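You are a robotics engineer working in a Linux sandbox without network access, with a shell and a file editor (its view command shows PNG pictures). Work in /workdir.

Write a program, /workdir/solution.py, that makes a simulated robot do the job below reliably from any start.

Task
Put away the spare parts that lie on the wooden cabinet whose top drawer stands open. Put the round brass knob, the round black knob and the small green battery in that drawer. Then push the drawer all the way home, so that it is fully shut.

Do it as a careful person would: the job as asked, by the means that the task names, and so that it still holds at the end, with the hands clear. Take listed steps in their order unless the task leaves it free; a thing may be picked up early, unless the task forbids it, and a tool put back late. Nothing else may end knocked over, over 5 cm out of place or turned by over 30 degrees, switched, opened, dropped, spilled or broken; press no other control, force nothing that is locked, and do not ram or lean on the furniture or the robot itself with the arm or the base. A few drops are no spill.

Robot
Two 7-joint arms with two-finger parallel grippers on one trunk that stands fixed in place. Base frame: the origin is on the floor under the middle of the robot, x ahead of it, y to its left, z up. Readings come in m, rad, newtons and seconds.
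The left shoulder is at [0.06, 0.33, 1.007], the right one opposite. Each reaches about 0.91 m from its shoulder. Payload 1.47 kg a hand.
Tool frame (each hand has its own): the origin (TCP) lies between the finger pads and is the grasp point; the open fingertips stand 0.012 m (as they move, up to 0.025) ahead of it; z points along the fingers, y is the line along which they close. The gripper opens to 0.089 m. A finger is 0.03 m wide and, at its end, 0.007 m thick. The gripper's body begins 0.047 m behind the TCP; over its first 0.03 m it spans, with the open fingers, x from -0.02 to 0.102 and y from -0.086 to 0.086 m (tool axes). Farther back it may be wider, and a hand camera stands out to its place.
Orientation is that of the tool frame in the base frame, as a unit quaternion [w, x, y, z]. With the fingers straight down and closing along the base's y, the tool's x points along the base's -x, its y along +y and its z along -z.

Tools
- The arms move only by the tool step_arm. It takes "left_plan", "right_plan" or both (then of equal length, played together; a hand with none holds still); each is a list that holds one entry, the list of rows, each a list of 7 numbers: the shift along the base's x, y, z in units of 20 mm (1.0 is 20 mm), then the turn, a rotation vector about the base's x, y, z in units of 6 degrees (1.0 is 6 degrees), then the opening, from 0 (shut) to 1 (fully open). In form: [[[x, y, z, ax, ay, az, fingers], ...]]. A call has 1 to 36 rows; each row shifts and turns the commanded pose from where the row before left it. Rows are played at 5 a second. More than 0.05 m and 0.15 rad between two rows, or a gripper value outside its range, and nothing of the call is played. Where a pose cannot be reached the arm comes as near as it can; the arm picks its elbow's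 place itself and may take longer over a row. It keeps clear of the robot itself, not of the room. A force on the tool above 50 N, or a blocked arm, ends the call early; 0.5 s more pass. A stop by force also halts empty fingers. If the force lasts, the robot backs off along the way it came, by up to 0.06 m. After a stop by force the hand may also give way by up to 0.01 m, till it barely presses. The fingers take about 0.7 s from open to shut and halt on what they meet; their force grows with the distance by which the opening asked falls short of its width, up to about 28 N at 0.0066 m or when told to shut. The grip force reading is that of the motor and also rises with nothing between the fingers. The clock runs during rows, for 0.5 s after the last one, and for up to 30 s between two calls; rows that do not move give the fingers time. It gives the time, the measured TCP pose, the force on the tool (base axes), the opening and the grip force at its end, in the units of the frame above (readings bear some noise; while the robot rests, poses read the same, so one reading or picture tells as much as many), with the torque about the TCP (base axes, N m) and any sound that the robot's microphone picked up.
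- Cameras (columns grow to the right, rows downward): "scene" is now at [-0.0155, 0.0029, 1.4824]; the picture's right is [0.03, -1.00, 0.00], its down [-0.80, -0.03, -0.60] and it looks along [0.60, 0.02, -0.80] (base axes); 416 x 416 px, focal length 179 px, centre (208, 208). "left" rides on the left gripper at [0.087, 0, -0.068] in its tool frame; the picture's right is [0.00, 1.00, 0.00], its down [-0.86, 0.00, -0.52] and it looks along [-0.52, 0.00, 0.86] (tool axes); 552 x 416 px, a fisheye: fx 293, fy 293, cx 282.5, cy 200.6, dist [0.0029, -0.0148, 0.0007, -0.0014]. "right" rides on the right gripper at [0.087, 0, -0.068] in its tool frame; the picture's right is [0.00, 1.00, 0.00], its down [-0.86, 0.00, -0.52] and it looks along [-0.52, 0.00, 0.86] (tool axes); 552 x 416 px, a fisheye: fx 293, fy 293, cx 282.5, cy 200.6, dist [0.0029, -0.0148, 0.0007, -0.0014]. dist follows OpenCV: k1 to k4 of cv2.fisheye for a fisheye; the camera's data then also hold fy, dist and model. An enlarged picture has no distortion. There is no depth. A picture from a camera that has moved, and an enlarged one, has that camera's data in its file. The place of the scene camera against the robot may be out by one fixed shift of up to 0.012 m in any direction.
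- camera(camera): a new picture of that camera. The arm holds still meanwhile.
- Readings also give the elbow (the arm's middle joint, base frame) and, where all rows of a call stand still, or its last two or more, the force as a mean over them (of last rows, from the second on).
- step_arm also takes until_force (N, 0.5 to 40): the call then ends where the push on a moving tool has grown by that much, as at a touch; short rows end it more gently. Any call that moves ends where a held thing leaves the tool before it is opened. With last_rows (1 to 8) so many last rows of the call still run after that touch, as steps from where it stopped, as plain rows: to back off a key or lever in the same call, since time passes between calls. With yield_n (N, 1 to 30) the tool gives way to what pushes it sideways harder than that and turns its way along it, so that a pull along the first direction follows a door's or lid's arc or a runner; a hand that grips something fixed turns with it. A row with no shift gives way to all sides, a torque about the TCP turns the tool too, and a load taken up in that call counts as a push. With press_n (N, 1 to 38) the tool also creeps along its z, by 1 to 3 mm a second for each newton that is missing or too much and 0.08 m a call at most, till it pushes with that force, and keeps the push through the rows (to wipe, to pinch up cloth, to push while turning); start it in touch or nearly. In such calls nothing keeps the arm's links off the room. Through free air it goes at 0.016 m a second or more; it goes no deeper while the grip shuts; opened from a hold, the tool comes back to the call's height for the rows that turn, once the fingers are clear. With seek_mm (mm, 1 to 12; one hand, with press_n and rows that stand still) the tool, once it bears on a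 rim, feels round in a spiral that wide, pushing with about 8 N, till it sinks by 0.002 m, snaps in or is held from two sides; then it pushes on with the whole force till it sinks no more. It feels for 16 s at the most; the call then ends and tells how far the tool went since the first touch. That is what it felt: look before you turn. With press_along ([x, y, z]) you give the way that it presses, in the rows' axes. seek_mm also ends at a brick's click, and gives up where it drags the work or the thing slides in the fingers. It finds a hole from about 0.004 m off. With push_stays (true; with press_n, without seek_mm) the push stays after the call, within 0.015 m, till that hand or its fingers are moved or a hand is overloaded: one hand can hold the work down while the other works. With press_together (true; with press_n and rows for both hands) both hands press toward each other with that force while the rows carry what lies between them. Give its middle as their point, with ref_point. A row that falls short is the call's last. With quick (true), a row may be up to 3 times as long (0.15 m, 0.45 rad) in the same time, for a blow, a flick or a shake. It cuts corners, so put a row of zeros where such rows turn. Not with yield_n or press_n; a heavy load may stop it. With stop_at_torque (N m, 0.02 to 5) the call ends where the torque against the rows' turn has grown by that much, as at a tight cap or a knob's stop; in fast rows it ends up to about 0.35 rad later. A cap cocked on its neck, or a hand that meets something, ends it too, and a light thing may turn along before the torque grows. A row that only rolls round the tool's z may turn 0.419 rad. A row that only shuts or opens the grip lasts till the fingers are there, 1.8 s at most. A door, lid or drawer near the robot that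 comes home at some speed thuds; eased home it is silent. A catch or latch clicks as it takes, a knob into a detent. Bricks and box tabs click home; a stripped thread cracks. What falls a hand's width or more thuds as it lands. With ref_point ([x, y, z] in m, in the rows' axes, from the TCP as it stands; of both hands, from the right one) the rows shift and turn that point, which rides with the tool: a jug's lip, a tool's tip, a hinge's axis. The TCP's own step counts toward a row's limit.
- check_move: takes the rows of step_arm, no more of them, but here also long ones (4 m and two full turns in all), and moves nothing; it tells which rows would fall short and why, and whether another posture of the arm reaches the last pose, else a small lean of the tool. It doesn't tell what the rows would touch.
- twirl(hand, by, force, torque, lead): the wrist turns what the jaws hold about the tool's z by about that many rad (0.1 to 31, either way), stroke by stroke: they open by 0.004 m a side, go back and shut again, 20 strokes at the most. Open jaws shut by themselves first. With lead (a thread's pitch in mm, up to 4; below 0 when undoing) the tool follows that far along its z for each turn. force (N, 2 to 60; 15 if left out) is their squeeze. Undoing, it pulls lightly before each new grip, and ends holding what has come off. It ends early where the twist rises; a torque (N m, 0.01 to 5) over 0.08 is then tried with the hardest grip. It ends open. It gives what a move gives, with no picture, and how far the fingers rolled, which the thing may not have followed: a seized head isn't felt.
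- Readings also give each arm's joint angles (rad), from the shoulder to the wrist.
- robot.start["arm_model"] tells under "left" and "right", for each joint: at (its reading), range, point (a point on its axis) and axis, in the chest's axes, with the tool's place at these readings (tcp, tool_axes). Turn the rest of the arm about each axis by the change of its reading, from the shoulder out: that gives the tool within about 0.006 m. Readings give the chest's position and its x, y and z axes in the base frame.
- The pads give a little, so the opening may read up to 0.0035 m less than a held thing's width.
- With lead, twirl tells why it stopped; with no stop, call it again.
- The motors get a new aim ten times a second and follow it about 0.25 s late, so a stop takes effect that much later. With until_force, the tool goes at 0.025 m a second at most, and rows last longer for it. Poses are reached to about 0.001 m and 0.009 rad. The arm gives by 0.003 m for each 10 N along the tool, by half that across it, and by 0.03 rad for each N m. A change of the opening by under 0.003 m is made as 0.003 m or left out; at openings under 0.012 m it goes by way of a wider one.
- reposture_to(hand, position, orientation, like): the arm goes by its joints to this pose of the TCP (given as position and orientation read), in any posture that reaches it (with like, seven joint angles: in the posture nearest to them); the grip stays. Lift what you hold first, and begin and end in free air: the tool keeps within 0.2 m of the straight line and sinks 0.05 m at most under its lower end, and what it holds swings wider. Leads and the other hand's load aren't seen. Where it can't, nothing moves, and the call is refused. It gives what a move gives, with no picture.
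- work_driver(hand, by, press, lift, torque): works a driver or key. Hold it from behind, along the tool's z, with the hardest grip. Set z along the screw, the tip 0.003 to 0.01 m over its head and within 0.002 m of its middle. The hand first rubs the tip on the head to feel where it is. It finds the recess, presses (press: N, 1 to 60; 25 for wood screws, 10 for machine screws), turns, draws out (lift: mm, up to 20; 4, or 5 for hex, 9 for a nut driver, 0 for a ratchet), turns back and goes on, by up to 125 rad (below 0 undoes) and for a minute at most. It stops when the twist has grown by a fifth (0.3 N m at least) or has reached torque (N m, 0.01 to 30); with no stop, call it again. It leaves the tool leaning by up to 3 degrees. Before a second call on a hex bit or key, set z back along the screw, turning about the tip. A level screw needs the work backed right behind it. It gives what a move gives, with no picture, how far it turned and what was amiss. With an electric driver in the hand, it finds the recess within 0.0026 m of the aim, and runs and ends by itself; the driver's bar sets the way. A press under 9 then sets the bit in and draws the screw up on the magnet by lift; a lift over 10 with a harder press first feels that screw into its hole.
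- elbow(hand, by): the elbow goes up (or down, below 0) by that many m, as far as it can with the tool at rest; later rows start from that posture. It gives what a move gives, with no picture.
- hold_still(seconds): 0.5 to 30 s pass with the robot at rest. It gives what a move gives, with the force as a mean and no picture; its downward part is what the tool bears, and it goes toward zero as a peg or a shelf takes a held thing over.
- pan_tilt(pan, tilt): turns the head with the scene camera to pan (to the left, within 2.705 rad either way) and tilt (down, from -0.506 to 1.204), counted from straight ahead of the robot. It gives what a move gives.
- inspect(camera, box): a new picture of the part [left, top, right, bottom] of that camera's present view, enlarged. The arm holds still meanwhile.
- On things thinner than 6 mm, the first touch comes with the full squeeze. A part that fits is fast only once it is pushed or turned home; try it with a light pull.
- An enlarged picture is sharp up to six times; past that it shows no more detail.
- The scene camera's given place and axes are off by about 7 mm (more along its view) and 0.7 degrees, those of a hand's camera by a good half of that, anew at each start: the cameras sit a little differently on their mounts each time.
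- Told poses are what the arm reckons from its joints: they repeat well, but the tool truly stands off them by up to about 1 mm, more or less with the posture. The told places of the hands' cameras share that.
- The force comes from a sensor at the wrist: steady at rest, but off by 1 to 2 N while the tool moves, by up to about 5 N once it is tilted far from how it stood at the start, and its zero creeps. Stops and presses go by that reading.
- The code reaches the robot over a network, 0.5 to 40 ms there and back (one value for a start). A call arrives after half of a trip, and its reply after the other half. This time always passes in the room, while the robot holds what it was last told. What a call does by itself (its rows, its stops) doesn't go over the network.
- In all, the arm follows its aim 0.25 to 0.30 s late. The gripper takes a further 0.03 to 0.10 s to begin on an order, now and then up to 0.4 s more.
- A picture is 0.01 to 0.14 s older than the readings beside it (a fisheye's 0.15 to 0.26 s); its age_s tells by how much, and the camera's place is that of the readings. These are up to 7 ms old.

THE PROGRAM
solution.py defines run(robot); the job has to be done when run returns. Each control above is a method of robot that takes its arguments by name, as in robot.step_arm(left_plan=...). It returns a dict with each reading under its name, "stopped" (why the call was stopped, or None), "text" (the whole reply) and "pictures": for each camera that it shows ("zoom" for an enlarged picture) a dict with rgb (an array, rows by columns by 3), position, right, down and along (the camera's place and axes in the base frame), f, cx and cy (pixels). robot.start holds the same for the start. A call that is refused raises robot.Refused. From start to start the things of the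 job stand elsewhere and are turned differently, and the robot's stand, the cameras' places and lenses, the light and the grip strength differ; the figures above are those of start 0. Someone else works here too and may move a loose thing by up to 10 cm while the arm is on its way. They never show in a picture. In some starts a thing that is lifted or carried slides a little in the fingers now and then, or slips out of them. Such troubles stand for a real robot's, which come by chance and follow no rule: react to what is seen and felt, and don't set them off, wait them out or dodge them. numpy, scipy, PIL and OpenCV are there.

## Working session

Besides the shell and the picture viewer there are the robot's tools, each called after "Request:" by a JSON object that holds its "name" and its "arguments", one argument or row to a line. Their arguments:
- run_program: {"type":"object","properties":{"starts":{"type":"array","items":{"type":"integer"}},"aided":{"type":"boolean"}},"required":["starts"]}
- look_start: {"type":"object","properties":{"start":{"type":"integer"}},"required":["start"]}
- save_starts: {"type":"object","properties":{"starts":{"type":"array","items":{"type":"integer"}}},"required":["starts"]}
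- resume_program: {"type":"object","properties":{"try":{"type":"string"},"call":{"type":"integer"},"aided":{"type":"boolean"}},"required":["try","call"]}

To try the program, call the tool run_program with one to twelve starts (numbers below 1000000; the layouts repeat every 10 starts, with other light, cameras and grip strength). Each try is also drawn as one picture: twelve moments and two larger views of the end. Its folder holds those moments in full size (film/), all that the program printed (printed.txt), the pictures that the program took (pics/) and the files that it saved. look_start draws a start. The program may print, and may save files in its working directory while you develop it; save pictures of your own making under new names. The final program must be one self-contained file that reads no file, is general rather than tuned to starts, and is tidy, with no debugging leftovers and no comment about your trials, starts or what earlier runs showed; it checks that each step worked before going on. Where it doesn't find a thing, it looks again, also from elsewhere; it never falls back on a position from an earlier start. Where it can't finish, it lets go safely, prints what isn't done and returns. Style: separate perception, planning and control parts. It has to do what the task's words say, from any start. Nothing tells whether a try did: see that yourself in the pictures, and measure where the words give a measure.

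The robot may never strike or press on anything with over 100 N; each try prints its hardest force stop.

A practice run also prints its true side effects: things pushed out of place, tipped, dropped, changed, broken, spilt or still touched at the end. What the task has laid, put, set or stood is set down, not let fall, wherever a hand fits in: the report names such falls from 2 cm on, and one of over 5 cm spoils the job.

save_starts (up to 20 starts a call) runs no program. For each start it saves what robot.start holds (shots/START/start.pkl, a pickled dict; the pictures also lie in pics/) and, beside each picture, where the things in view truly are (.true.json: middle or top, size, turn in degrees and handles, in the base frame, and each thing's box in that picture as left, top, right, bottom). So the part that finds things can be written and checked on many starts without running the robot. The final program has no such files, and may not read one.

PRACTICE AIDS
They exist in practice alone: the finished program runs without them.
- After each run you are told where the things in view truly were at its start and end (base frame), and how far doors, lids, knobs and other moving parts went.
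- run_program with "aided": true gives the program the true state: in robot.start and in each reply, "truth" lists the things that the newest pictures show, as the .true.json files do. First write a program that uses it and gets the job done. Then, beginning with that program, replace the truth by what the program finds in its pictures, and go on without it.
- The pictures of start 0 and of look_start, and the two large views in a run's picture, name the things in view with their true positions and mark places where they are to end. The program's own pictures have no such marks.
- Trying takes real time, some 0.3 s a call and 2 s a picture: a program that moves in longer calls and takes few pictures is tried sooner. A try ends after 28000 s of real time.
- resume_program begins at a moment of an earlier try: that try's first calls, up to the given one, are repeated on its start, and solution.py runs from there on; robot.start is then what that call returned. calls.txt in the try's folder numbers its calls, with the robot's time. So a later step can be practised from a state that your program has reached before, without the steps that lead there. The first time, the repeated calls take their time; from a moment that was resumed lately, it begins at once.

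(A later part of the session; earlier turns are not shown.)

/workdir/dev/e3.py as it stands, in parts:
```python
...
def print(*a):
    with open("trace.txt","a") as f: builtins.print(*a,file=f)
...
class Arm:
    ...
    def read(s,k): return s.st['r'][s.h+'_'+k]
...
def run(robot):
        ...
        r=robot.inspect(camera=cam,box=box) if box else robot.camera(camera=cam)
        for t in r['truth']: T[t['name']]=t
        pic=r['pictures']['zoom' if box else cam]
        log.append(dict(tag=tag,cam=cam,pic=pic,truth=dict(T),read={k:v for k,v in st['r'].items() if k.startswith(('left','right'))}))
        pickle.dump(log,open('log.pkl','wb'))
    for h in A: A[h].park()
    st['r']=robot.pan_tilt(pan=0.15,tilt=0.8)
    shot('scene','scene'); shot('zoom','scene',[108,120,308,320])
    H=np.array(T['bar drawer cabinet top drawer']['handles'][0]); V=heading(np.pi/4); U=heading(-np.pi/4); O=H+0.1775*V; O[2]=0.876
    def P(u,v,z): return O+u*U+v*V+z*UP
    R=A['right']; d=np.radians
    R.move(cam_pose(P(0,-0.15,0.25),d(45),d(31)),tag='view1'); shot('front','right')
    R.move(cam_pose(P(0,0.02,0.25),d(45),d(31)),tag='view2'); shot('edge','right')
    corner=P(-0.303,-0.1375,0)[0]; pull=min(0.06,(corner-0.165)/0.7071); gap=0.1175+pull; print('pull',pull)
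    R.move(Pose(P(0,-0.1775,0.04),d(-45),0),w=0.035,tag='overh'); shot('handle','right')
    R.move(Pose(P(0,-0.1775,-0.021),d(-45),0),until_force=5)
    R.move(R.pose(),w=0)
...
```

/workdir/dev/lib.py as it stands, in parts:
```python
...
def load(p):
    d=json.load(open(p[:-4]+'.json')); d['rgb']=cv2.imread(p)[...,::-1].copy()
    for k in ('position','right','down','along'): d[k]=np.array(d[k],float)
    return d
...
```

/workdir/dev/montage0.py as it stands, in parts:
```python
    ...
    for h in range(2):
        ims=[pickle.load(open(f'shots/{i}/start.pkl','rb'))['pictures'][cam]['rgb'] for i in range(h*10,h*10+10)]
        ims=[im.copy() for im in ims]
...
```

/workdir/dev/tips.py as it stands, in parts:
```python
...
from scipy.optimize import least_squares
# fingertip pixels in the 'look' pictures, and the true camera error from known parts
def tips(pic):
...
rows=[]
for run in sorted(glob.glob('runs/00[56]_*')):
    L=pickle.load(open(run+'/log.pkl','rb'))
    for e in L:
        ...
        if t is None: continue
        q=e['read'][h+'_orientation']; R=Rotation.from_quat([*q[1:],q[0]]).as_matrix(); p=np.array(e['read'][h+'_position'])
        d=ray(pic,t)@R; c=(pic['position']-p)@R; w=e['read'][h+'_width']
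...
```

View /workdir/dev/o.png

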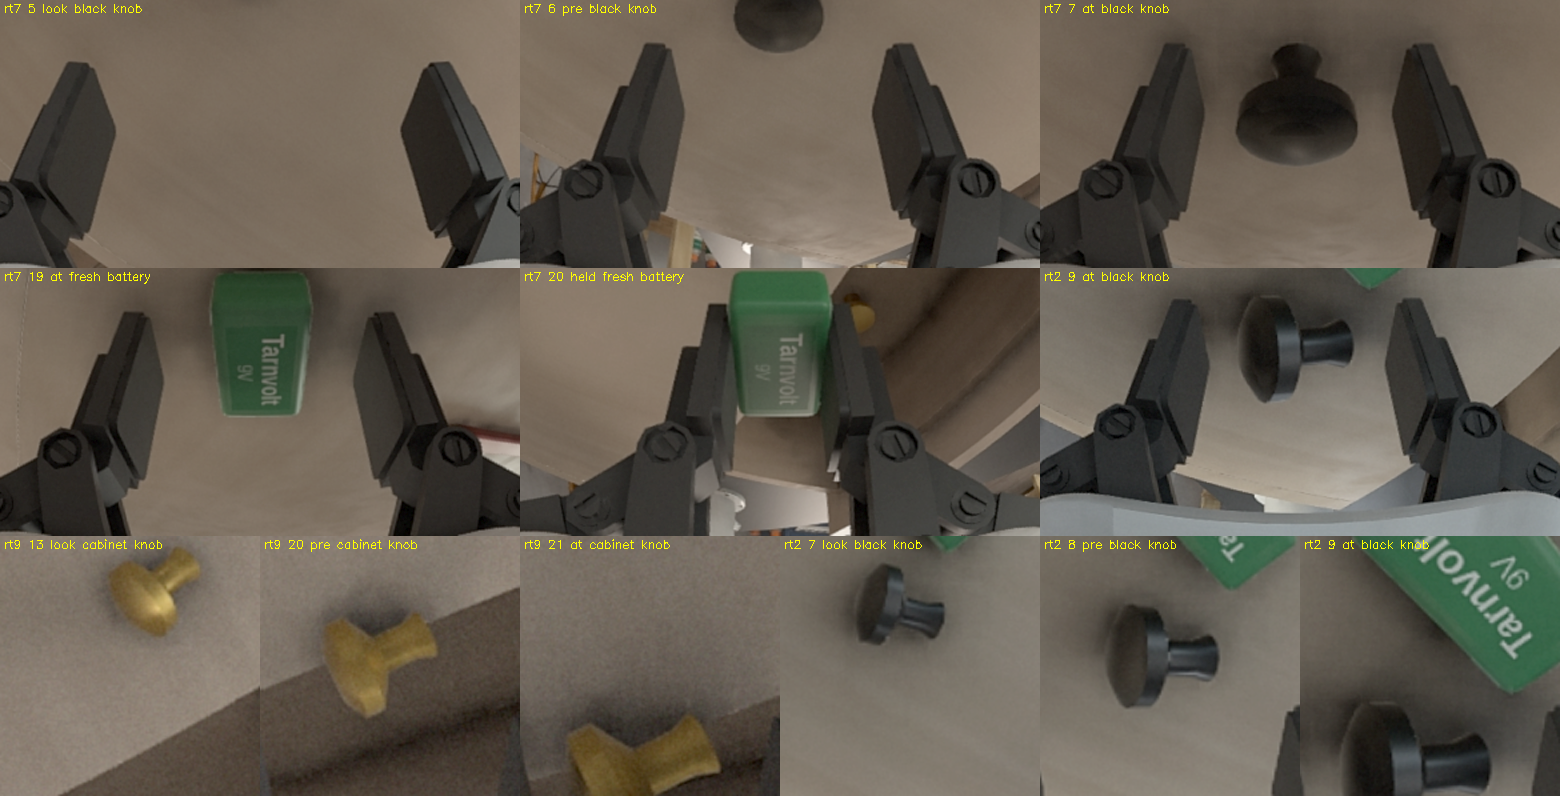

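```bash
cd /workdir; mkdir -p src; cat > src/a_models.py <<'E'
"""Put the two knobs and the battery into the cabinet's open drawer and shut it.

The file has five parts: models (shapes and frames), perception (pictures to
places), planning (places to hand poses), control (poses to robot calls) and
the job that ties them together. Units are metres, radians and newtons.
"""

from collections import Counter
from dataclasses import dataclass, replace
from functools import cached_property
from itertools import product
from typing import NamedTuple

import cv2
import numpy as np
from scipy.spatial.transform import Rotation

# =============================================================================
# Models
# =============================================================================

UP = np.array([0.0, 0.0, 1.0])

# The robot.
SHOULDERS = {"left": np.array([0.06, 0.33, 1.007]), "right": np.array([0.06, -0.33, 1.007])}
ARM_LENGTH = 0.63  # shoulder to wrist, short of fully stretched
WRIST_BACK, WRIST_ASIDE = 0.247, 0.076  # the wrist's place behind and beside the TCP
BASE_PLATE_EDGE = 0.16  # the plate that carries the arms ends at this x
FULL_OPENING = 0.0888
FINGER_HALF_WIDTH = 0.015
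HAND_CAMERA = np.array([0.087, 0.0, -0.068])

# The cabinet's make. Its place, heading, exact height and opening are measured.
NOMINAL_HEIGHT = 0.876
TOP_DEPTH = 0.59
CABINET_HALF_WIDTH = 0.303
NEIGHBOUR_STRIP = 0.15  # the top runs on to the right, over the next cabinet
DRAWER_HALF_WIDTH = 0.245  # inside
DRAWER_DEPTH = 0.144  # from the cabinet's top down to the drawer's floor
FRONT_THICKNESS = 0.02
HANDLE_DROP = 0.028  # from the cabinet's top down to the handle's bar
HANDLE_LENGTH = 0.13


def heading(yaw):
    return np.array([np.cos(yaw), np.sin(yaw), 0.0])


def wrap(angle, period=2 * np.pi):
    return (angle + period / 2) % period - period / 2


def fingertip_reach(opening):
    """How far the fingertips stand ahead of the TCP; they swing forward as they close."""
    link, link_aside = 0.055, 0.0355 - (FULL_OPENING - opening) / 2
    return np.sqrt(link**2 - link_aside**2) - 0.030


class Pose(NamedTuple):
    """A hand pose: fingers down, the camera's side facing `yaw` and raised by `tilt`."""

    position: np.ndarray
    yaw: float
    tilt: float = 0.0

    @property
    def axes(self):
        x = heading(self.yaw) * np.cos(self.tilt) + UP * np.sin(self.tilt)
        z = heading(self.yaw) * np.sin(self.tilt) - UP * np.cos(self.tilt)
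        return np.stack([x, np.cross(z, x), z], axis=1)

    def shifted(self, offset):
        return self._replace(position=self.position + offset)

    def at_height(self, z):
        return self.shifted((z - self.position[2]) * UP)

    def towards(self, other, share):
        return Pose(*(a + (b - a) * share for a, b in zip(self, other)))


@dataclass(frozen=True)
class Cabinet:
    """The cabinet's frame: u to the right, v the way the drawer shuts, w up."""

    origin: np.ndarray  # middle of the top's front edge
    yaw: float  # heading of v
    gap: float  # clear opening between the top's edge and the drawer's front
    handle_offset: float = 0.06  # from the inner face of that front to the handle's bar

    @property
    def axes(self):
        return np.array([heading(self.yaw - np.pi / 2), heading(self.yaw), UP])

    @property
    def height(self):
        return self.origin[2]

    @property
    def handle(self):
        return self.point(0, -self.gap - self.handle_offset, -HANDLE_DROP)

    def point(self, u, v, w=0.0):
        return self.origin + np.stack(np.broadcast_arrays(u, v, w), axis=-1) @ self.axes

    def local(self, points):
        return (points - self.origin) @ self.axes.T


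@dataclass(frozen=True, eq=False)
class Stance:
    """One way in which a part can rest, with its origin on the surface under the grip."""

    pieces: tuple  # convex point clouds
    period: float  # the turn after which it looks the same; 0 if it is round
    grips: tuple  # (turn of the hand against the part, width, drawback)
    grip_height: float
    tip_height: float = 0.003  # the fingertips stay this far above the surface


class Part(NamedTuple):
    name: str
    colour: str
    stances: tuple


class Sighting(NamedTuple):
    stance: Stance
    position: np.ndarray
    yaw: float
    quality: float = 0.0


def knob_stances():
    """A mushroom-shaped knob on its foot, on its head and on its side."""
    angles = np.linspace(0, 2 * np.pi, 20, endpoint=False)
    foot = [(0.0, 0.0072), (0.005, 0.0056)]
    stem = [(0.005, 0.0056), (0.016, 0.006)]
    head = [(0.016, 0.006), (0.021, 0.016), (0.026, 0.016), (0.0295, 0.0105), (0.032, 0.003)]
    solids = [
        np.array([[r * np.cos(a), r * np.sin(a), z] for z, r in profile for a in angles])
        for profile in (foot, stem, head)
    ]

    def leaning(degrees):
        turn = Rotation.from_euler("y", degrees, degrees=True)
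        pieces = [turn.apply(solid - 0.02 * UP) for solid in solids]
        lowest = min(piece[:, 2].min() for piece in pieces)
        return tuple(piece - lowest * UP for piece in pieces)

    def all_round(width):
        return tuple((turn, width, 0.0) for turn in np.radians(np.arange(0, 180, 10)))

    by_the_rim = tuple((np.radians(a), 0.032, abs(a) / 40) for a in (0, -8, 8, -16, 16))
    end_to_end = ((np.pi / 2, 0.036, 2.0),)
    return (
        Stance(leaning(0), 0.0, all_round(0.032), grip_height=0.023),
        Stance(leaning(180), 0.0, all_round(0.0144), grip_height=0.028, tip_height=0.016),
        Stance(leaning(70), 2 * np.pi, by_the_rim + end_to_end, grip_height=0.015),
    )


def block_stances(length, width, thickness):
    """A block on each of its three kinds of face."""

    def resting(long, short, tall):
        corners = np.array(list(product((-long / 2, long / 2), (-short / 2, short / 2), (0, tall))))
        grips = ((0.0, short, 0.0), (np.pi / 2, long, 1.5))
        return Stance((corners,), np.pi, grips, grip_height=tall / 2)

    return (
        resting(length, width, thickness),
        resting(length, thickness, width),
        resting(width, thickness, length),
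    )


PARTS = (
    Part("brass knob", "brass", knob_stances()),
    Part("black knob", "black", knob_stances()),
    Part("green battery", "green", block_stances(0.048, 0.026, 0.017)),
)

E
cat > src/b_perception.py <<'E'

# =============================================================================
# Perception
# =============================================================================


class HandState(NamedTuple):
    position: np.ndarray
    axes: np.ndarray
    opening: float


class View:
    """A picture with its camera's geometry.

    For a hand camera, `hand` tells where the fingers are, and `mount_shift`
    corrects the camera's place (in tool axes).
    """

    def __init__(self, picture, hand=None, mount_shift=None):
        self.picture = picture
        self.hand = hand
        self.shape = picture["rgb"].shape[:2]
        self.axes = np.array([picture["right"], picture["down"], picture["along"]], float)
        self.position = np.array(picture["position"], float)
        if mount_shift is not None:
            self.position += hand.axes @ mount_shift
        self.centre = np.array([picture["cx"], picture["cy"]], float)
        self.focal = np.array([picture["f"], picture.get("fy", picture["f"])], float)
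        self.fisheye = picture.get("model") == "fisheye"

    def _distortion(self, angle):
        return np.polyval([*self.picture["dist"][::-1], 1.0], angle**2)

    def project(self, points):
        seen = (points - self.position) @ self.axes.T
        if self.fisheye:
            radius = np.maximum(np.hypot(seen[..., 0], seen[..., 1]), 1e-9)
            angle = np.minimum(np.arctan2(radius, seen[..., 2]), 1.4)
            scale = angle * self._distortion(angle) / radius
        else:
            scale = 1 / np.maximum(seen[..., 2], 1e-3)
        return self.centre + self.focal * seen[..., :2] * scale[..., None]

    def rays(self, pixels):
        flat = (np.asarray(pixels, float) - self.centre) / self.focal
        radius = np.maximum(np.linalg.norm(flat, axis=-1, keepdims=True), 1e-9)
        angle = radius if self.fisheye else np.arctan(radius)
        if self.fisheye:
            for _ in range(4):
                angle = radius / self._distortion(angle)
        return np.concatenate([flat / radius * np.sin(angle), np.cos(angle)], axis=-1) @ self.axes

    @cached_property
    def all_rays(self):
        return self.rays(np.stack(np.indices(self.shape)[::-1], axis=-1))

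    def on_level(self, z, pixels=None):
        """Where the rays of these pixels (of all, by default) meet the height z."""
        rays = self.all_rays if pixels is None else self.rays(pixels)
        return self.position + rays * (z - self.position[2]) / np.minimum(rays[..., 2:], -1e-6)

    def pixels_per_metre(self, point):
        return self.focal[0] / np.linalg.norm(point - self.position)

    @cached_property
    def tones(self):
        """Log brightness, log red over green and log blue over green."""
        rgb = cv2.GaussianBlur(self.picture["rgb"].astype(np.float32), (0, 0), 0.8) + 4
        log = np.log(rgb)
        return np.dstack([np.log(rgb.mean(axis=2)), log[..., 0] - log[..., 1], log[..., 2] - log[..., 1]])

    @cached_property
    def clear(self):
        """The pixels that show the room, not the hand itself or the lens's dark rim."""
        if self.hand is None:
            return np.ones(self.shape, bool)
        clear = (self.all_rays @ self.axes[2] > np.cos(0.97)).astype(np.uint8)
        for solid in hand_solids(self.hand.opening):
            outline = self.project(self.hand.position + solid @ self.hand.axes.T)
            cv2.fillConvexPoly(clear, cv2.convexHull(np.round(outline).astype(np.int32)), 0)
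        return clear.astype(bool)

    def sample(self, image, points):
        """The image's values at a grid of points; NaN where these are out of sight."""
        pixels = self.project(points).astype(np.float32)
        source = np.where(self.clear, image, np.nan).astype(np.float32)
        return cv2.remap(source, pixels[..., 0], pixels[..., 1], cv2.INTER_LINEAR, borderValue=np.nan)


def hand_solids(opening):
    """Convex solids, in tool axes, that enclose what the hand's camera sees of the hand."""
    tip, pad = fingertip_reach(opening), opening / 2 - 0.002

    def slab(half_x, y_from, y_to, z):
        return [[x, y, z] for x in (-half_x, half_x) for y in np.linspace(y_from, y_to, 4)]

    end = slab(0.017, pad, pad + 0.012, tip + 0.002) + slab(0.019, pad, pad + 0.022, tip - 0.035)
    links = slab(0.017, pad, pad + 0.042, tip - 0.04) + slab(0.02, 0.005, 0.09, -0.055)
    body = slab(0.024, -0.06, 0.06, -0.043) + slab(0.04, -0.06, 0.06, -0.09)
    fingers = [np.array(solid) * [1, side, 1] for solid in (end, links) for side in (-1, 1)]
    return [*fingers, np.array(body)]


def mount_shift_from_fingertips(view):
    """How far the hand camera sits from its told place, or None if the tips don't show clearly."""
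    hand = view.hand
    half_span = hand.opening / 2 + 0.0035
    middle = np.array([0.0135, 0.0, fingertip_reach(hand.opening) - 0.001])
    pixels = []
    for side in (-1, 1):
        tip = hand.position + hand.axes @ (middle + [0, side * half_span, 0])
        column, row = np.round(view.project(tip)).astype(int)
        left, top = column - 32, row - 30
        box = view.tones[top : top + 62, left : left + 64, 0]
        dark = box < np.median(box[:8]) - 0.4
        first = int(np.argmax(dark.sum(axis=1) >= 7))
        rows, columns = np.nonzero(dark[first : first + 8])
        if first < 6 or dark[: first - 3].any() or len(rows) < 70 or np.ptp(columns) > 24:
            return None
        pixels.append([left + columns.mean(), top + first])
    rays = view.rays(pixels) @ hand.axes
    tips = rays * 2 * half_span / (rays[1, 1] - rays[0, 1])
    shift = middle - tips.mean(axis=0) - (view.position - hand.position) @ hand.axes
    plausible = abs(pixels[0][1] - pixels[1][1]) <= 4 and np.linalg.norm(shift) < 0.015
    return shift if plausible else None


# ---- The cabinet ------------------------------------------------------------


def spot_cabinet(view):
    """Find the open drawer roughly: a dark slot between light wood, with brass in front."""
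    cell = 0.005
    steps = np.arange(-0.7, 0.7, cell)
    u, v = np.meshgrid(steps, steps)
    blue = view.tones[..., 2]
    brass = np.clip((cv2.blur(blue, (11, 11)) - blue) / 0.2, 0, 1)

    def band(image, width, v_from, v_to):
        """For each cell, the mean over a band that lies so far ahead of it."""
        size = (round(width / cell), max(1, round((v_to - v_from) / cell)))
        return np.roll(cv2.blur(image, size), -round((v_from + v_to) / 2 / cell), axis=0)

    best_score, best = 0.45, None
    for yaw in np.radians(np.arange(-90, 91, 3)):
        frame = Cabinet(np.array([0.55, 0.0, NOMINAL_HEIGHT]), yaw, 0.0)
        light = view.sample(view.tones[..., 0], frame.point(u, v))
        unseen = band(np.isnan(light).astype(np.float32), 0.5, -0.2, 0.1) > 0.01
        light = np.nan_to_num(light)
        shine = np.nan_to_num(view.sample(brass, frame.point(u, v, -HANDLE_DROP)))
        top = band(light, 0.44, 0.0, 0.04)
        for gap in np.arange(0.08, 0.25, 0.01):
            slot = band(light, 0.44, -gap, -0.01)
            front = band(light, 0.44, -gap - 0.02, -gap)
            handle = band(shine, HANDLE_LENGTH, -gap - 0.07, -gap - 0.045)
            contrast = np.minimum(np.minimum(top, front) - slot - np.abs(top - front) / 2, 1.2)
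            score = np.where(unseen, 0, contrast * np.minimum(0.3 + 3 * handle, 1.5))
            at = np.unravel_index(np.argmax(score), score.shape)
            if score[at] > best_score:
                best_score, best = score[at], Cabinet(frame.point(u[at], v[at]), yaw, gap)
    return best


def trace_edge(view, cabinet, near_v, sign):
    """Fit v = offset + slope * u to the edge where brightness rises (+1) or falls (-1) along v."""
    us, vs = np.arange(-0.2, 0.2, 0.002), near_v + np.arange(-0.05, 0.05, 0.0005)
    light = view.sample(view.tones[..., 0], cabinet.point(*np.meshgrid(us, vs)))
    rise = np.nan_to_num(sign * (light[8:] - light[:-8]))
    sharp = rise.max(axis=0) > 0.25
    if sharp.sum() < 50:
        return None
    us, vs = us[sharp], vs[4:-4][rise.argmax(axis=0)][sharp]
    half = len(us) // 2
    slopes = (vs[half : 2 * half] - vs[:half]) / (us[half : 2 * half] - us[:half])
    misses = np.abs(vs - vs[:half, None] - slopes[:, None] * (us - us[:half, None]))
    on_line = misses[np.argmax((misses < 0.0015).sum(axis=1))] < 0.0015
    if on_line.sum() < 50:
        return None
    slope, offset = np.polyfit(us[on_line], vs[on_line], 1)
    return offset, slope


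def trace_handle(view, cabinet):
    """The middle (u, v) of the handle's bar, or None."""
    cell = 0.001
    us = np.arange(-0.16, 0.16, cell)
    vs = cabinet.local(cabinet.handle)[1] + np.arange(-0.06, 0.06, cell)
    blue = view.sample(view.tones[..., 2], cabinet.point(*np.meshgrid(us, vs), -HANDLE_DROP))
    brass = (blue < top_surface(view, cabinet).reference[2] - 0.3).astype(np.uint8)
    brass = cv2.morphologyEx(brass, cv2.MORPH_CLOSE, np.ones((5, 5), np.uint8))
    count, labels, stats, _ = cv2.connectedComponentsWithStats(brass)
    fitting = [k for k in range(1, count) if abs(stats[k, 2] * cell / HANDLE_LENGTH - 1) < 0.2]
    if not fitting:
        return None
    label = max(fitting, key=lambda k: stats[k, 4])
    left, length = stats[label, 0], stats[label, 2]
    bar_rows = np.nonzero(labels[:, left + length // 4 : left + 3 * length // 4] == label)[0]
    return us[left] + (length - 1) * cell / 2, vs[0] + np.median(bar_rows) * cell


def measure_cabinet(edge_view, front_view, rough):
    """Refine the cabinet from views over the top's edge and over the drawer's front."""
    edge = trace_edge(edge_view, rough, 0.0, +1)
    if edge is None:
        return None
    cabinet = Cabinet(rough.point(0, edge[0]), rough.yaw + np.arctan(edge[1]), rough.gap)
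    gap = measure_gap(front_view, cabinet)
    bar = None if gap is None else trace_handle(front_view, replace(cabinet, gap=gap))
    if bar is None or not 0.03 < -bar[1] - gap < 0.09:
        return None
    return Cabinet(cabinet.point(bar[0], 0), cabinet.yaw, gap, -bar[1] - gap)


def measure_gap(view, cabinet):
    """How far the drawer stands open, from a view over its front; None if that doesn't show."""
    front = trace_edge(view, cabinet, -cabinet.gap, -1)
    return None if front is None or abs(front[1]) > 0.04 else -front[0]


# ---- The parts --------------------------------------------------------------


class Surface:
    """What a view shows of a level wooden surface, with colours measured against that wood."""

    def __init__(self, view, height, region, shaded=False):
        self.view, self.height, self.shaded = view, height, shaded
        self.region = region & view.clear
        wood = view.tones[self.region] if self.region.sum() > 500 else view.tones[view.clear]
        self.reference = np.median(wood, axis=0)

    @cached_property
    def colours(self):
        light, red, blue = np.moveaxis(self.view.tones - self.reference, -1, 0)
        green, brass = red < -0.22, (blue < -0.25) & (red > -0.15) & (red < 0.35)
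        other = red > 0.35
        if self.shaded:
            dark = cv2.GaussianBlur(light + 3 * (red - blue), (0, 0), 1.5) < -0.7
        else:
            dark = light < -0.68
        black = dark & ~cv2.dilate((green | brass | other).astype(np.uint8), np.ones((5, 5))).astype(bool)
        masks = {"green": green, "brass": brass, "black": black, "other": other}
        return {name: mask & self.region for name, mask in masks.items()}

    def clutter(self, without=None):
        """Points on everything that lies here, but for the part `without`."""
        masks = [m for name, m in self.colours.items() if without is None or name != without.colour]
        mask = cv2.morphologyEx(np.any(masks, axis=0).astype(np.uint8), cv2.MORPH_OPEN, np.ones((3, 3)))
        points = self.view.on_level(self.height + 0.01, np.argwhere(mask)[:, ::-1])
        return np.unique(np.round(points / 0.002), axis=0) * 0.002

    def find(self, part):
        """The best fit of the part's shape to a patch of its colour, or None."""
        mask = cv2.morphologyEx(self.colours[part.colour].astype(np.uint8), cv2.MORPH_CLOSE, np.ones((3, 3)))
        evidence = np.where(mask > 0, 1.0, np.where(self.region, -1.0, 0.0)).astype(np.float32)
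        _, _, stats, centres = cv2.connectedComponentsWithStats(mask)
        fits = []
        for label in 1 + np.argsort(-stats[1:, 4])[:8]:
            point = self.view.on_level(self.height + 0.015, centres[label])
            area = stats[label, 4] / self.view.pixels_per_metre(point) ** 2
            if 1.5e-4 < area < 3.5e-3:
                fits.append(self._fit(evidence, part, point - 0.015 * UP))
        best = max(fits, key=lambda fit: fit.quality, default=None)
        return best if best is not None and best.quality > 0.45 else None

    def _fit(self, evidence, part, near):
        def best(guesses):
            return max((self._slide(evidence, guess) for guess in guesses), key=lambda fit: fit[0])

        fits = []
        for stance in part.stances:
            yaws = np.arange(0, stance.period or 1e-3, np.radians(15))
            _, rough = best(Sighting(stance, near, yaw) for yaw in yaws)
            turns = np.radians(np.arange(-10, 11, 2)) if stance.period else [0.0]
            fits.append(best(rough._replace(yaw=rough.yaw + turn) for turn in turns))
        return max(fits, key=lambda fit: fit[0])[1]

    def _slide(self, evidence, guess):
        """Slide the guess's silhouette to where it covers the most evidence: (score, sighting)."""
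        view = self.view
        turn = Rotation.from_rotvec(guess.yaw * UP).as_matrix()
        outlines = [view.project(guess.position + piece @ turn.T) for piece in guess.stance.pieces]
        middle = guess.position + guess.stance.grip_height * UP
        scale = view.pixels_per_metre(middle)
        play, rim = int(0.015 * scale) + 2, int(0.004 * scale) + 2
        corner = np.floor(np.vstack(outlines).min(axis=0)) - rim
        size = (np.ceil(np.vstack(outlines).max(axis=0)) + rim - corner).astype(int)
        shape = np.zeros(size[::-1] * 4, np.uint8)
        for outline in outlines:
            fine = np.round((outline - corner) * 4 + 1.5).astype(np.int32)
            cv2.fillConvexPoly(shape, cv2.convexHull(fine), 255)
        shape = cv2.resize(shape, tuple(size), interpolation=cv2.INTER_AREA).astype(np.float32) / 255
        to_window = np.float32([[1, 0, play - corner[0]], [0, 1, play - corner[1]]])
        window = cv2.warpAffine(evidence, to_window, tuple(size + 2 * play))
        _, score, _, (x, y) = cv2.minMaxLoc(cv2.matchTemplate(window, shape, cv2.TM_CCORR))
        found = window[y : y + size[1], x : x + size[0]] > 0
        overlap = (shape * found).sum()
        quality = overlap / (shape.sum() + found.sum() - overlap)
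        moved = view.on_level(middle[2], view.project(middle) + [x - play, y - play])
        return score, guess._replace(position=guess.position + moved - middle, quality=quality)


def top_surface(view, cabinet, margin=0.004):
    u, v, _ = np.moveaxis(cabinet.local(view.on_level(cabinet.height)), -1, 0)
    across = (u > margin - CABINET_HALF_WIDTH) & (u < CABINET_HALF_WIDTH + NEIGHBOUR_STRIP)
    return Surface(view, cabinet.height, across & (v > margin) & (v < TOP_DEPTH - margin))


def drawer_surface(view, cabinet):
    region = np.ones(view.shape, bool)
    for drop in (0.0, 0.03):
        u, v, _ = np.moveaxis(cabinet.local(view.on_level(cabinet.height - drop)), -1, 0)
        region &= (np.abs(u) < DRAWER_HALF_WIDTH - 0.005) & (v > 0.003 - cabinet.gap) & (v < -0.003)
    return Surface(view, cabinet.height - DRAWER_DEPTH, region, shaded=True)


def has_stayed(before, after, tolerance=0.006):
    """Whether two sightings show the part lying in the same way at the same place."""
    if after is None or after.stance is not before.stance:
        return False
    turned = abs(wrap(after.yaw - before.yaw, before.stance.period)) if before.stance.period else 0.0
    return np.linalg.norm(after.position - before.position) < tolerance and turned < np.radians(12)

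E
cat > dev/t_coarse.py <<'E'
import sys,pickle,glob,json,time
exec(open('src/a_models.py').read()+open('src/b_perception.py').read().replace('    return best\n\n\ndef trace_edge','    global SC; SC=best_score\n    return best\n\n\ndef trace_edge'))
def rep(tag,pic,H):
    t=time.time(); c=spot_cabinet(View(pic)); O=np.array(H)+0.1775*heading(np.pi/4); O[2]=0.876; T=Cabinet(O,np.pi/4,0.12)
    print(tag,None if c is None else (np.round(1000*T.local(c.origin))[:2],round(np.degrees(c.yaw)),round(c.gap,3)),round(float(SC),2),round(time.time()-t,1))
for run in sorted(glob.glob('runs/00[56]_*')):
    L=pickle.load(open(run+'/log.pkl','rb')); rep(run,L[0]['pic'],L[0]['truth']['bar drawer cabinet top drawer']['handles'][0])
for i in range(20):
    s=pickle.load(open(f'shots/{i}/start.pkl','rb')); H=[t for t in json.load(open(f'shots/{i}/pics/000_scene.true.json'))['things'] if 'top drawer' in t['name']][0]['handles'][0]
    rep(i,s['pictures']['scene'],H)
E
python3 dev/t_coarse.py
```

```text
runs/005_start0 (array([-9.,  0.]), 45, np.float64(0.11)) 1.1 1.8
runs/005_start3 (array([ -74., -753.]), 63, np.float64(0.08)) 1.3 1.8
runs/006_start1 (array([ 1., -4.]), 45, np.float64(0.11)) 0.97 1.5
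runs/006_start2 (array([-19.,   6.]), 45, np.float64(0.12)) 1.12 1.4
runs/006_start4 (array([-4., -4.]), 45, np.float64(0.11)) 1.3 1.5
runs/006_start5 (array([ 140., -674.]), 72, np.float64(0.08)) 1.27 1.5
runs/006_start6 (array([ 16., -10.]), 45, np.float64(0.11)) 0.95 1.6
runs/006_start7 (array([  0., -18.]), 42, np.float64(0.11)) 1.26 1.7
runs/006_start8 (array([ 6., -5.]), 45, np.float64(0.11)) 1.01 1.6
runs/006_start9 (array([  -4., -641.]), 66, np.float64(0.08)) 1.46 1.5
0 (array([-4.,  0.]), 45, np.float64(0.11)) 1.18 1.6
1 (array([  -5., -696.]), 63, np.float64(0.08)) 1.04 1.6
2 (array([ 123., -683.]), 72, np.float64(0.08)) 1.23 1.6
3 (array([ 6., 10.]), 45, np.float64(0.11)) 0.94 1.6
4 (array([-4., -4.]), 45, np.float64(0.11)) 1.26 1.5
5 (array([ 136., -676.]), 72, np.float64(0.08)) 1.24 1.6
6 (array([ 11., -10.]), 45, np.float64(0.11)) 1.04 1.5
7 (array([ -4., -14.]), 45, np.float64(0.11)) 1.3 1.5
8 (array([ 6., -5.]), 45, np.float64(0.11)) 0.98 1.4
9 (array([11., -9.]), 45, np.float64(0.11)) 1.17 1.3
10 (array([  6., -25.]), 45, np.float64(0.11)) 1.05 1.5
11 (array([16.,  1.]), 45, np.float64(0.11)) 1.2 1.6
12 (array([11.,  1.]), 45, np.float64(0.11)) 1.11 1.5
13 (array([16.,  0.]), 45, np.float64(0.12)) 1.11 1.6
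14 (array([-844., -369.]), 24, np.float64(0.08)) 1.06 1.6
15 (array([ 1., -9.]), 45, np.float64(0.11)) 1.18 1.6
16 (array([-4.,  0.]), 45, np.float64(0.11)) 0.9 1.6
17 (array([6., 1.]), 42, np.float64(0.11)) 0.87 1.6
18 (array([ 1., -5.]), 45, np.float64(0.11)) 1.12 1.6
19 (array([ 461., -690.]), 36, np.float64(0.08)) 0.86 1.6
```

```bash
cd /workdir && ls -la . src dev runs shots | head -120 && cat src/a_models.py
```

```text
.:
total 40
drwxr-xr-x  8 agent agent 4096 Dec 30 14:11 .
drwxr-xr-x 22 root  root  4096 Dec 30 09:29 ..
drwxr-xr-x  2 agent agent 4096 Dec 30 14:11 dev
drwxr-xr-x  2 agent agent 4096 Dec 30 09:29 pics
drwxr-xr-x 15 agent agent 4096 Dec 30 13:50 runs
drwxr-xr-x 22 agent agent 4096 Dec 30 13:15 shots
-rw-r--r--  1 agent agent 7262 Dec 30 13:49 solution.py
drwxr-xr-x  2 agent agent 4096 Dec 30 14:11 src
drwxr-xr-x  3 agent agent 4096 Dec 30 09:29 start0

dev:
total 20764
drwxr-xr-x 2 agent agent    4096 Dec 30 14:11 .
drwxr-xr-x 8 agent agent    4096 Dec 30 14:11 ..
-rw-r--r-- 1 agent agent    1384 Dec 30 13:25 base.py
-rw-r--r-- 1 agent agent    1497 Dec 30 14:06 col.py
-rw-r--r-- 1 agent agent    1266 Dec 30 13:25 e1.py
-rw-r--r-- 1 agent agent    2506 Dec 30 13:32 e2.py
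-rw-r--r-- 1 agent agent    7262 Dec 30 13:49 e3.py
-rw-r--r-- 1 agent agent    1742 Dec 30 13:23 lib.py
-rw-r--r-- 1 agent agent 3280676 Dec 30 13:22 m_left0.png
-rw-r--r-- 1 agent agent 3353413 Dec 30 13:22 m_left1.png
-rw-r--r-- 1 agent agent 3385119 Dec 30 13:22 m_right0.png
-rw-r--r-- 1 agent agent 3420210 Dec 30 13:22 m_right1.png
-rw-r--r-- 1 agent agent 2726755 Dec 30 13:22 m_scene0.png
-rw-r--r-- 1 agent agent 2823363 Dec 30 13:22 m_scene1.png
-rw-r--r-- 1 agent agent     646 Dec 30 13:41 mont.py
-rw-r--r-- 1 agent agent     495 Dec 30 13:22 montage0.py
-rw-r--r-- 1 agent agent 1367661 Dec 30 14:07 o.png
-rw-r--r-- 1 agent agent  822775 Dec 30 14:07 o1.png
-rw-r--r-- 1 agent agent     480 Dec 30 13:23 o1.py
-rw-r--r-- 1 agent agent    1501 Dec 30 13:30 o2.py
-rw-r--r-- 1 agent agent    1672 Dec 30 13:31 o3.py
-rw-r--r-- 1 agent agent     964 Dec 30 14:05 show.py
-rw-r--r-- 1 agent agent     933 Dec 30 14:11 t_coarse.py
-rw-r--r-- 1 agent agent    1565 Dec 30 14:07 tips.py

runs:
total 60
drwxr-xr-x 15 agent agent 4096 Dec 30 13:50 .
drwxr-xr-x  8 agent agent 4096 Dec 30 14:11 ..
drwxr-xr-x  3 agent agent 4096 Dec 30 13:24 002_start7
drwxr-xr-x  4 agent agent 4096 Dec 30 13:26 003_start0
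drwxr-xr-x  4 agent agent 4096 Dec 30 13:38 004_start3
drwxr-xr-x  4 agent agent 4096 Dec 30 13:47 005_start0
drwxr-xr-x  4 agent agent 4096 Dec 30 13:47 005_start3
drwxr-xr-x  4 agent agent 4096 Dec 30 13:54 006_start1
drwxr-xr-x  4 agent agent 4096 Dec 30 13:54 006_start2
drwxr-xr-x  4 agent agent 4096 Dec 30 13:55 006_start4
drwxr-xr-x  4 agent agent 4096 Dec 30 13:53 006_start5
drwxr-xr-x  4 agent agent 4096 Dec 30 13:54 006_start6
drwxr-xr-x  4 agent agent 4096 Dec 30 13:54 006_start7
drwxr-xr-x  4 agent agent 4096 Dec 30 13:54 006_start8
drwxr-xr-x  4 agent agent 4096 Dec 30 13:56 006_start9

shots:
total 88
drwxr-xr-x 22 agent agent 4096 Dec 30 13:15 .
drwxr-xr-x  8 agent agent 4096 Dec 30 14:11 ..
drwxr-xr-x  3 agent agent 4096 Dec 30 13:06 0
drwxr-xr-x  3 agent agent 4096 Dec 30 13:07 1
drwxr-xr-x  3 agent agent 4096 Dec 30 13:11 10
drwxr-xr-x  3 agent agent 4096 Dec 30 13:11 11
drwxr-xr-x  3 agent agent 4096 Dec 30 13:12 12
drwxr-xr-x  3 agent agent 4096 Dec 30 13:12 13
drwxr-xr-x  3 agent agent 4096 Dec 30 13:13 14
drwxr-xr-x  3 agent agent 4096 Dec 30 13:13 15
drwxr-xr-x  3 agent agent 4096 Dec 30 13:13 16
drwxr-xr-x  3 agent agent 4096 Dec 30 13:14 17
drwxr-xr-x  3 agent agent 4096 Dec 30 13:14 18
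drwxr-xr-x  3 agent agent 4096 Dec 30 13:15 19
drwxr-xr-x  3 agent agent 4096 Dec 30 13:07 2
drwxr-xr-x  3 agent agent 4096 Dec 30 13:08 3
drwxr-xr-x  3 agent agent 4096 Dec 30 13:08 4
drwxr-xr-x  3 agent agent 4096 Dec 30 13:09 5
drwxr-xr-x  3 agent agent 4096 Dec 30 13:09 6
drwxr-xr-x  3 agent agent 4096 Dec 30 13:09 7
drwxr-xr-x  3 agent agent 4096 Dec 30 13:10 8
drwxr-xr-x  3 agent agent 4096 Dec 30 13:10 9

src:
total 32
drwxr-xr-x 2 agent agent  4096 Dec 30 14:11 .
drwxr-xr-x 8 agent agent  4096 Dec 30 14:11 ..
-rw-r--r-- 1 agent agent  6250 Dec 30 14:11 a_models.py
-rw-r--r-- 1 agent agent 16074 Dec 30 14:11 b_perception.py
"""Put the two knobs and the battery into the cabinet's open drawer and shut it.

The file has five parts: models (shapes and frames), perception (pictures to
places), planning (places to hand poses), control (poses to robot calls) and
the job that ties them together. Units are metres, radians and newtons.
"""

from collections import Counter
from dataclasses import dataclass, replace
from functools import cached_property
from itertools import product
from typing import NamedTuple

import cv2
import numpy as np
from scipy.spatial.transform import Rotation

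# =============================================================================
# Models
# =============================================================================

UP = np.array([0.0, 0.0, 1.0])

# The robot.
SHOULDERS = {"left": np.array([0.06, 0.33, 1.007]), "right": np.array([0.06, -0.33, 1.007])}
ARM_LENGTH = 0.63  # shoulder to wrist, short of fully stretched
WRIST_BACK, WRIST_ASIDE = 0.247, 0.076  # the wrist's place behind and beside the TCP
BASE_PLATE_EDGE = 0.16  # the plate that carries the arms ends at this x
FULL_OPENING = 0.0888
FINGER_HALF_WIDTH = 0.015
HAND_CAMERA = np.array([0.087, 0.0, -0.068])

# The cabinet's make. Its place, heading, exact height and opening are measured.
NOMINAL_HEIGHT = 0.876
TOP_DEPTH = 0.59
CABINET_HALF_WIDTH = 0.303
NEIGHBOUR_STRIP = 0.15  # the top runs on to the right, over the next cabinet
DRAWER_HALF_WIDTH = 0.245  # inside
DRAWER_DEPTH = 0.144  # from the cabinet's top down to the drawer's floor
FRONT_THICKNESS = 0.02
HANDLE_DROP = 0.028  # from the cabinet's top down to the handle's bar
HANDLE_LENGTH = 0.13


def heading(yaw):
    return np.array([np.cos(yaw), np.sin(yaw), 0.0])


def wrap(angle, period=2 * np.pi):
    return (angle + period / 2) % period - period / 2


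def fingertip_reach(opening):
    """How far the fingertips stand ahead of the TCP; they swing forward as they close."""
    link, link_aside = 0.055, 0.0355 - (FULL_OPENING - opening) / 2
    return np.sqrt(link**2 - link_aside**2) - 0.030


class Pose(NamedTuple):
    """A hand pose: fingers down, the camera's side facing `yaw` and raised by `tilt`."""

    position: np.ndarray
    yaw: float
    tilt: float = 0.0

    @property
    def axes(self):
        x = heading(self.yaw) * np.cos(self.tilt) + UP * np.sin(self.tilt)
        z = heading(self.yaw) * np.sin(self.tilt) - UP * np.cos(self.tilt)
        return np.stack([x, np.cross(z, x), z], axis=1)

    def shifted(self, offset):
        return self._replace(position=self.position + offset)

    def at_height(self, z):
        return self.shifted((z - self.position[2]) * UP)

    def towards(self, other, share):
        return Pose(*(a + (b - a) * share for a, b in zip(self, other)))


@dataclass(frozen=True)
class Cabinet:
    """The cabinet's frame: u to the right, v the way the drawer shuts, w up."""

    origin: np.ndarray  # middle of the top's front edge
    yaw: float  # heading of v
    gap: float  # clear opening between the top's edge and the drawer's front
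    handle_offset: float = 0.06  # from the inner face of that front to the handle's bar

    @property
    def axes(self):
        return np.array([heading(self.yaw - np.pi / 2), heading(self.yaw), UP])

    @property
    def height(self):
        return self.origin[2]

    @property
    def handle(self):
        return self.point(0, -self.gap - self.handle_offset, -HANDLE_DROP)

    def point(self, u, v, w=0.0):
        return self.origin + np.stack(np.broadcast_arrays(u, v, w), axis=-1) @ self.axes

    def local(self, points):
        return (points - self.origin) @ self.axes.T


@dataclass(frozen=True, eq=False)
class Stance:
    """One way in which a part can rest, with its origin on the surface under the grip."""

    pieces: tuple  # convex point clouds
    period: float  # the turn after which it looks the same; 0 if it is round
    grips: tuple  # (turn of the hand against the part, width, drawback)
    grip_height: float
    tip_height: float = 0.003  # the fingertips stay this far above the surface


class Part(NamedTuple):
    name: str
    colour: str
    stances: tuple


class Sighting(NamedTuple):
    stance: Stance
    position: np.ndarray
    yaw: float
    quality: float = 0.0


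def knob_stances():
    """A mushroom-shaped knob on its foot, on its head and on its side."""
    angles = np.linspace(0, 2 * np.pi, 20, endpoint=False)
    foot = [(0.0, 0.0072), (0.005, 0.0056)]
    stem = [(0.005, 0.0056), (0.016, 0.006)]
    head = [(0.016, 0.006), (0.021, 0.016), (0.026, 0.016), (0.0295, 0.0105), (0.032, 0.003)]
    solids = [
        np.array([[r * np.cos(a), r * np.sin(a), z] for z, r in profile for a in angles])
        for profile in (foot, stem, head)
    ]

    def leaning(degrees):
        turn = Rotation.from_euler("y", degrees, degrees=True)
        pieces = [turn.apply(solid - 0.02 * UP) for solid in solids]
        lowest = min(piece[:, 2].min() for piece in pieces)
        return tuple(piece - lowest * UP for piece in pieces)

    def all_round(width):
        return tuple((turn, width, 0.0) for turn in np.radians(np.arange(0, 180, 10)))

    by_the_rim = tuple((np.radians(a), 0.032, abs(a) / 40) for a in (0, -8, 8, -16, 16))
    end_to_end = ((np.pi / 2, 0.036, 2.0),)
    return (
        Stance(leaning(0), 0.0, all_round(0.032), grip_height=0.023),
        Stance(leaning(180), 0.0, all_round(0.0144), grip_height=0.028, tip_height=0.016),
        Stance(leaning(70), 2 * np.pi, by_the_rim + end_to_end, grip_height=0.015),
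    )


def block_stances(length, width, thickness):
    """A block on each of its three kinds of face."""

    def resting(long, short, tall):
        corners = np.array(list(product((-long / 2, long / 2), (-short / 2, short / 2), (0, tall))))
        grips = ((0.0, short, 0.0), (np.pi / 2, long, 1.5))
        return Stance((corners,), np.pi, grips, grip_height=tall / 2)

    return (
        resting(length, width, thickness),
        resting(length, thickness, width),
        resting(width, thickness, length),
    )


PARTS = (
    Part("brass knob", "brass", knob_stances()),
    Part("black knob", "black", knob_stances()),
    Part("green battery", "green", block_stances(0.048, 0.026, 0.017)),
)
```

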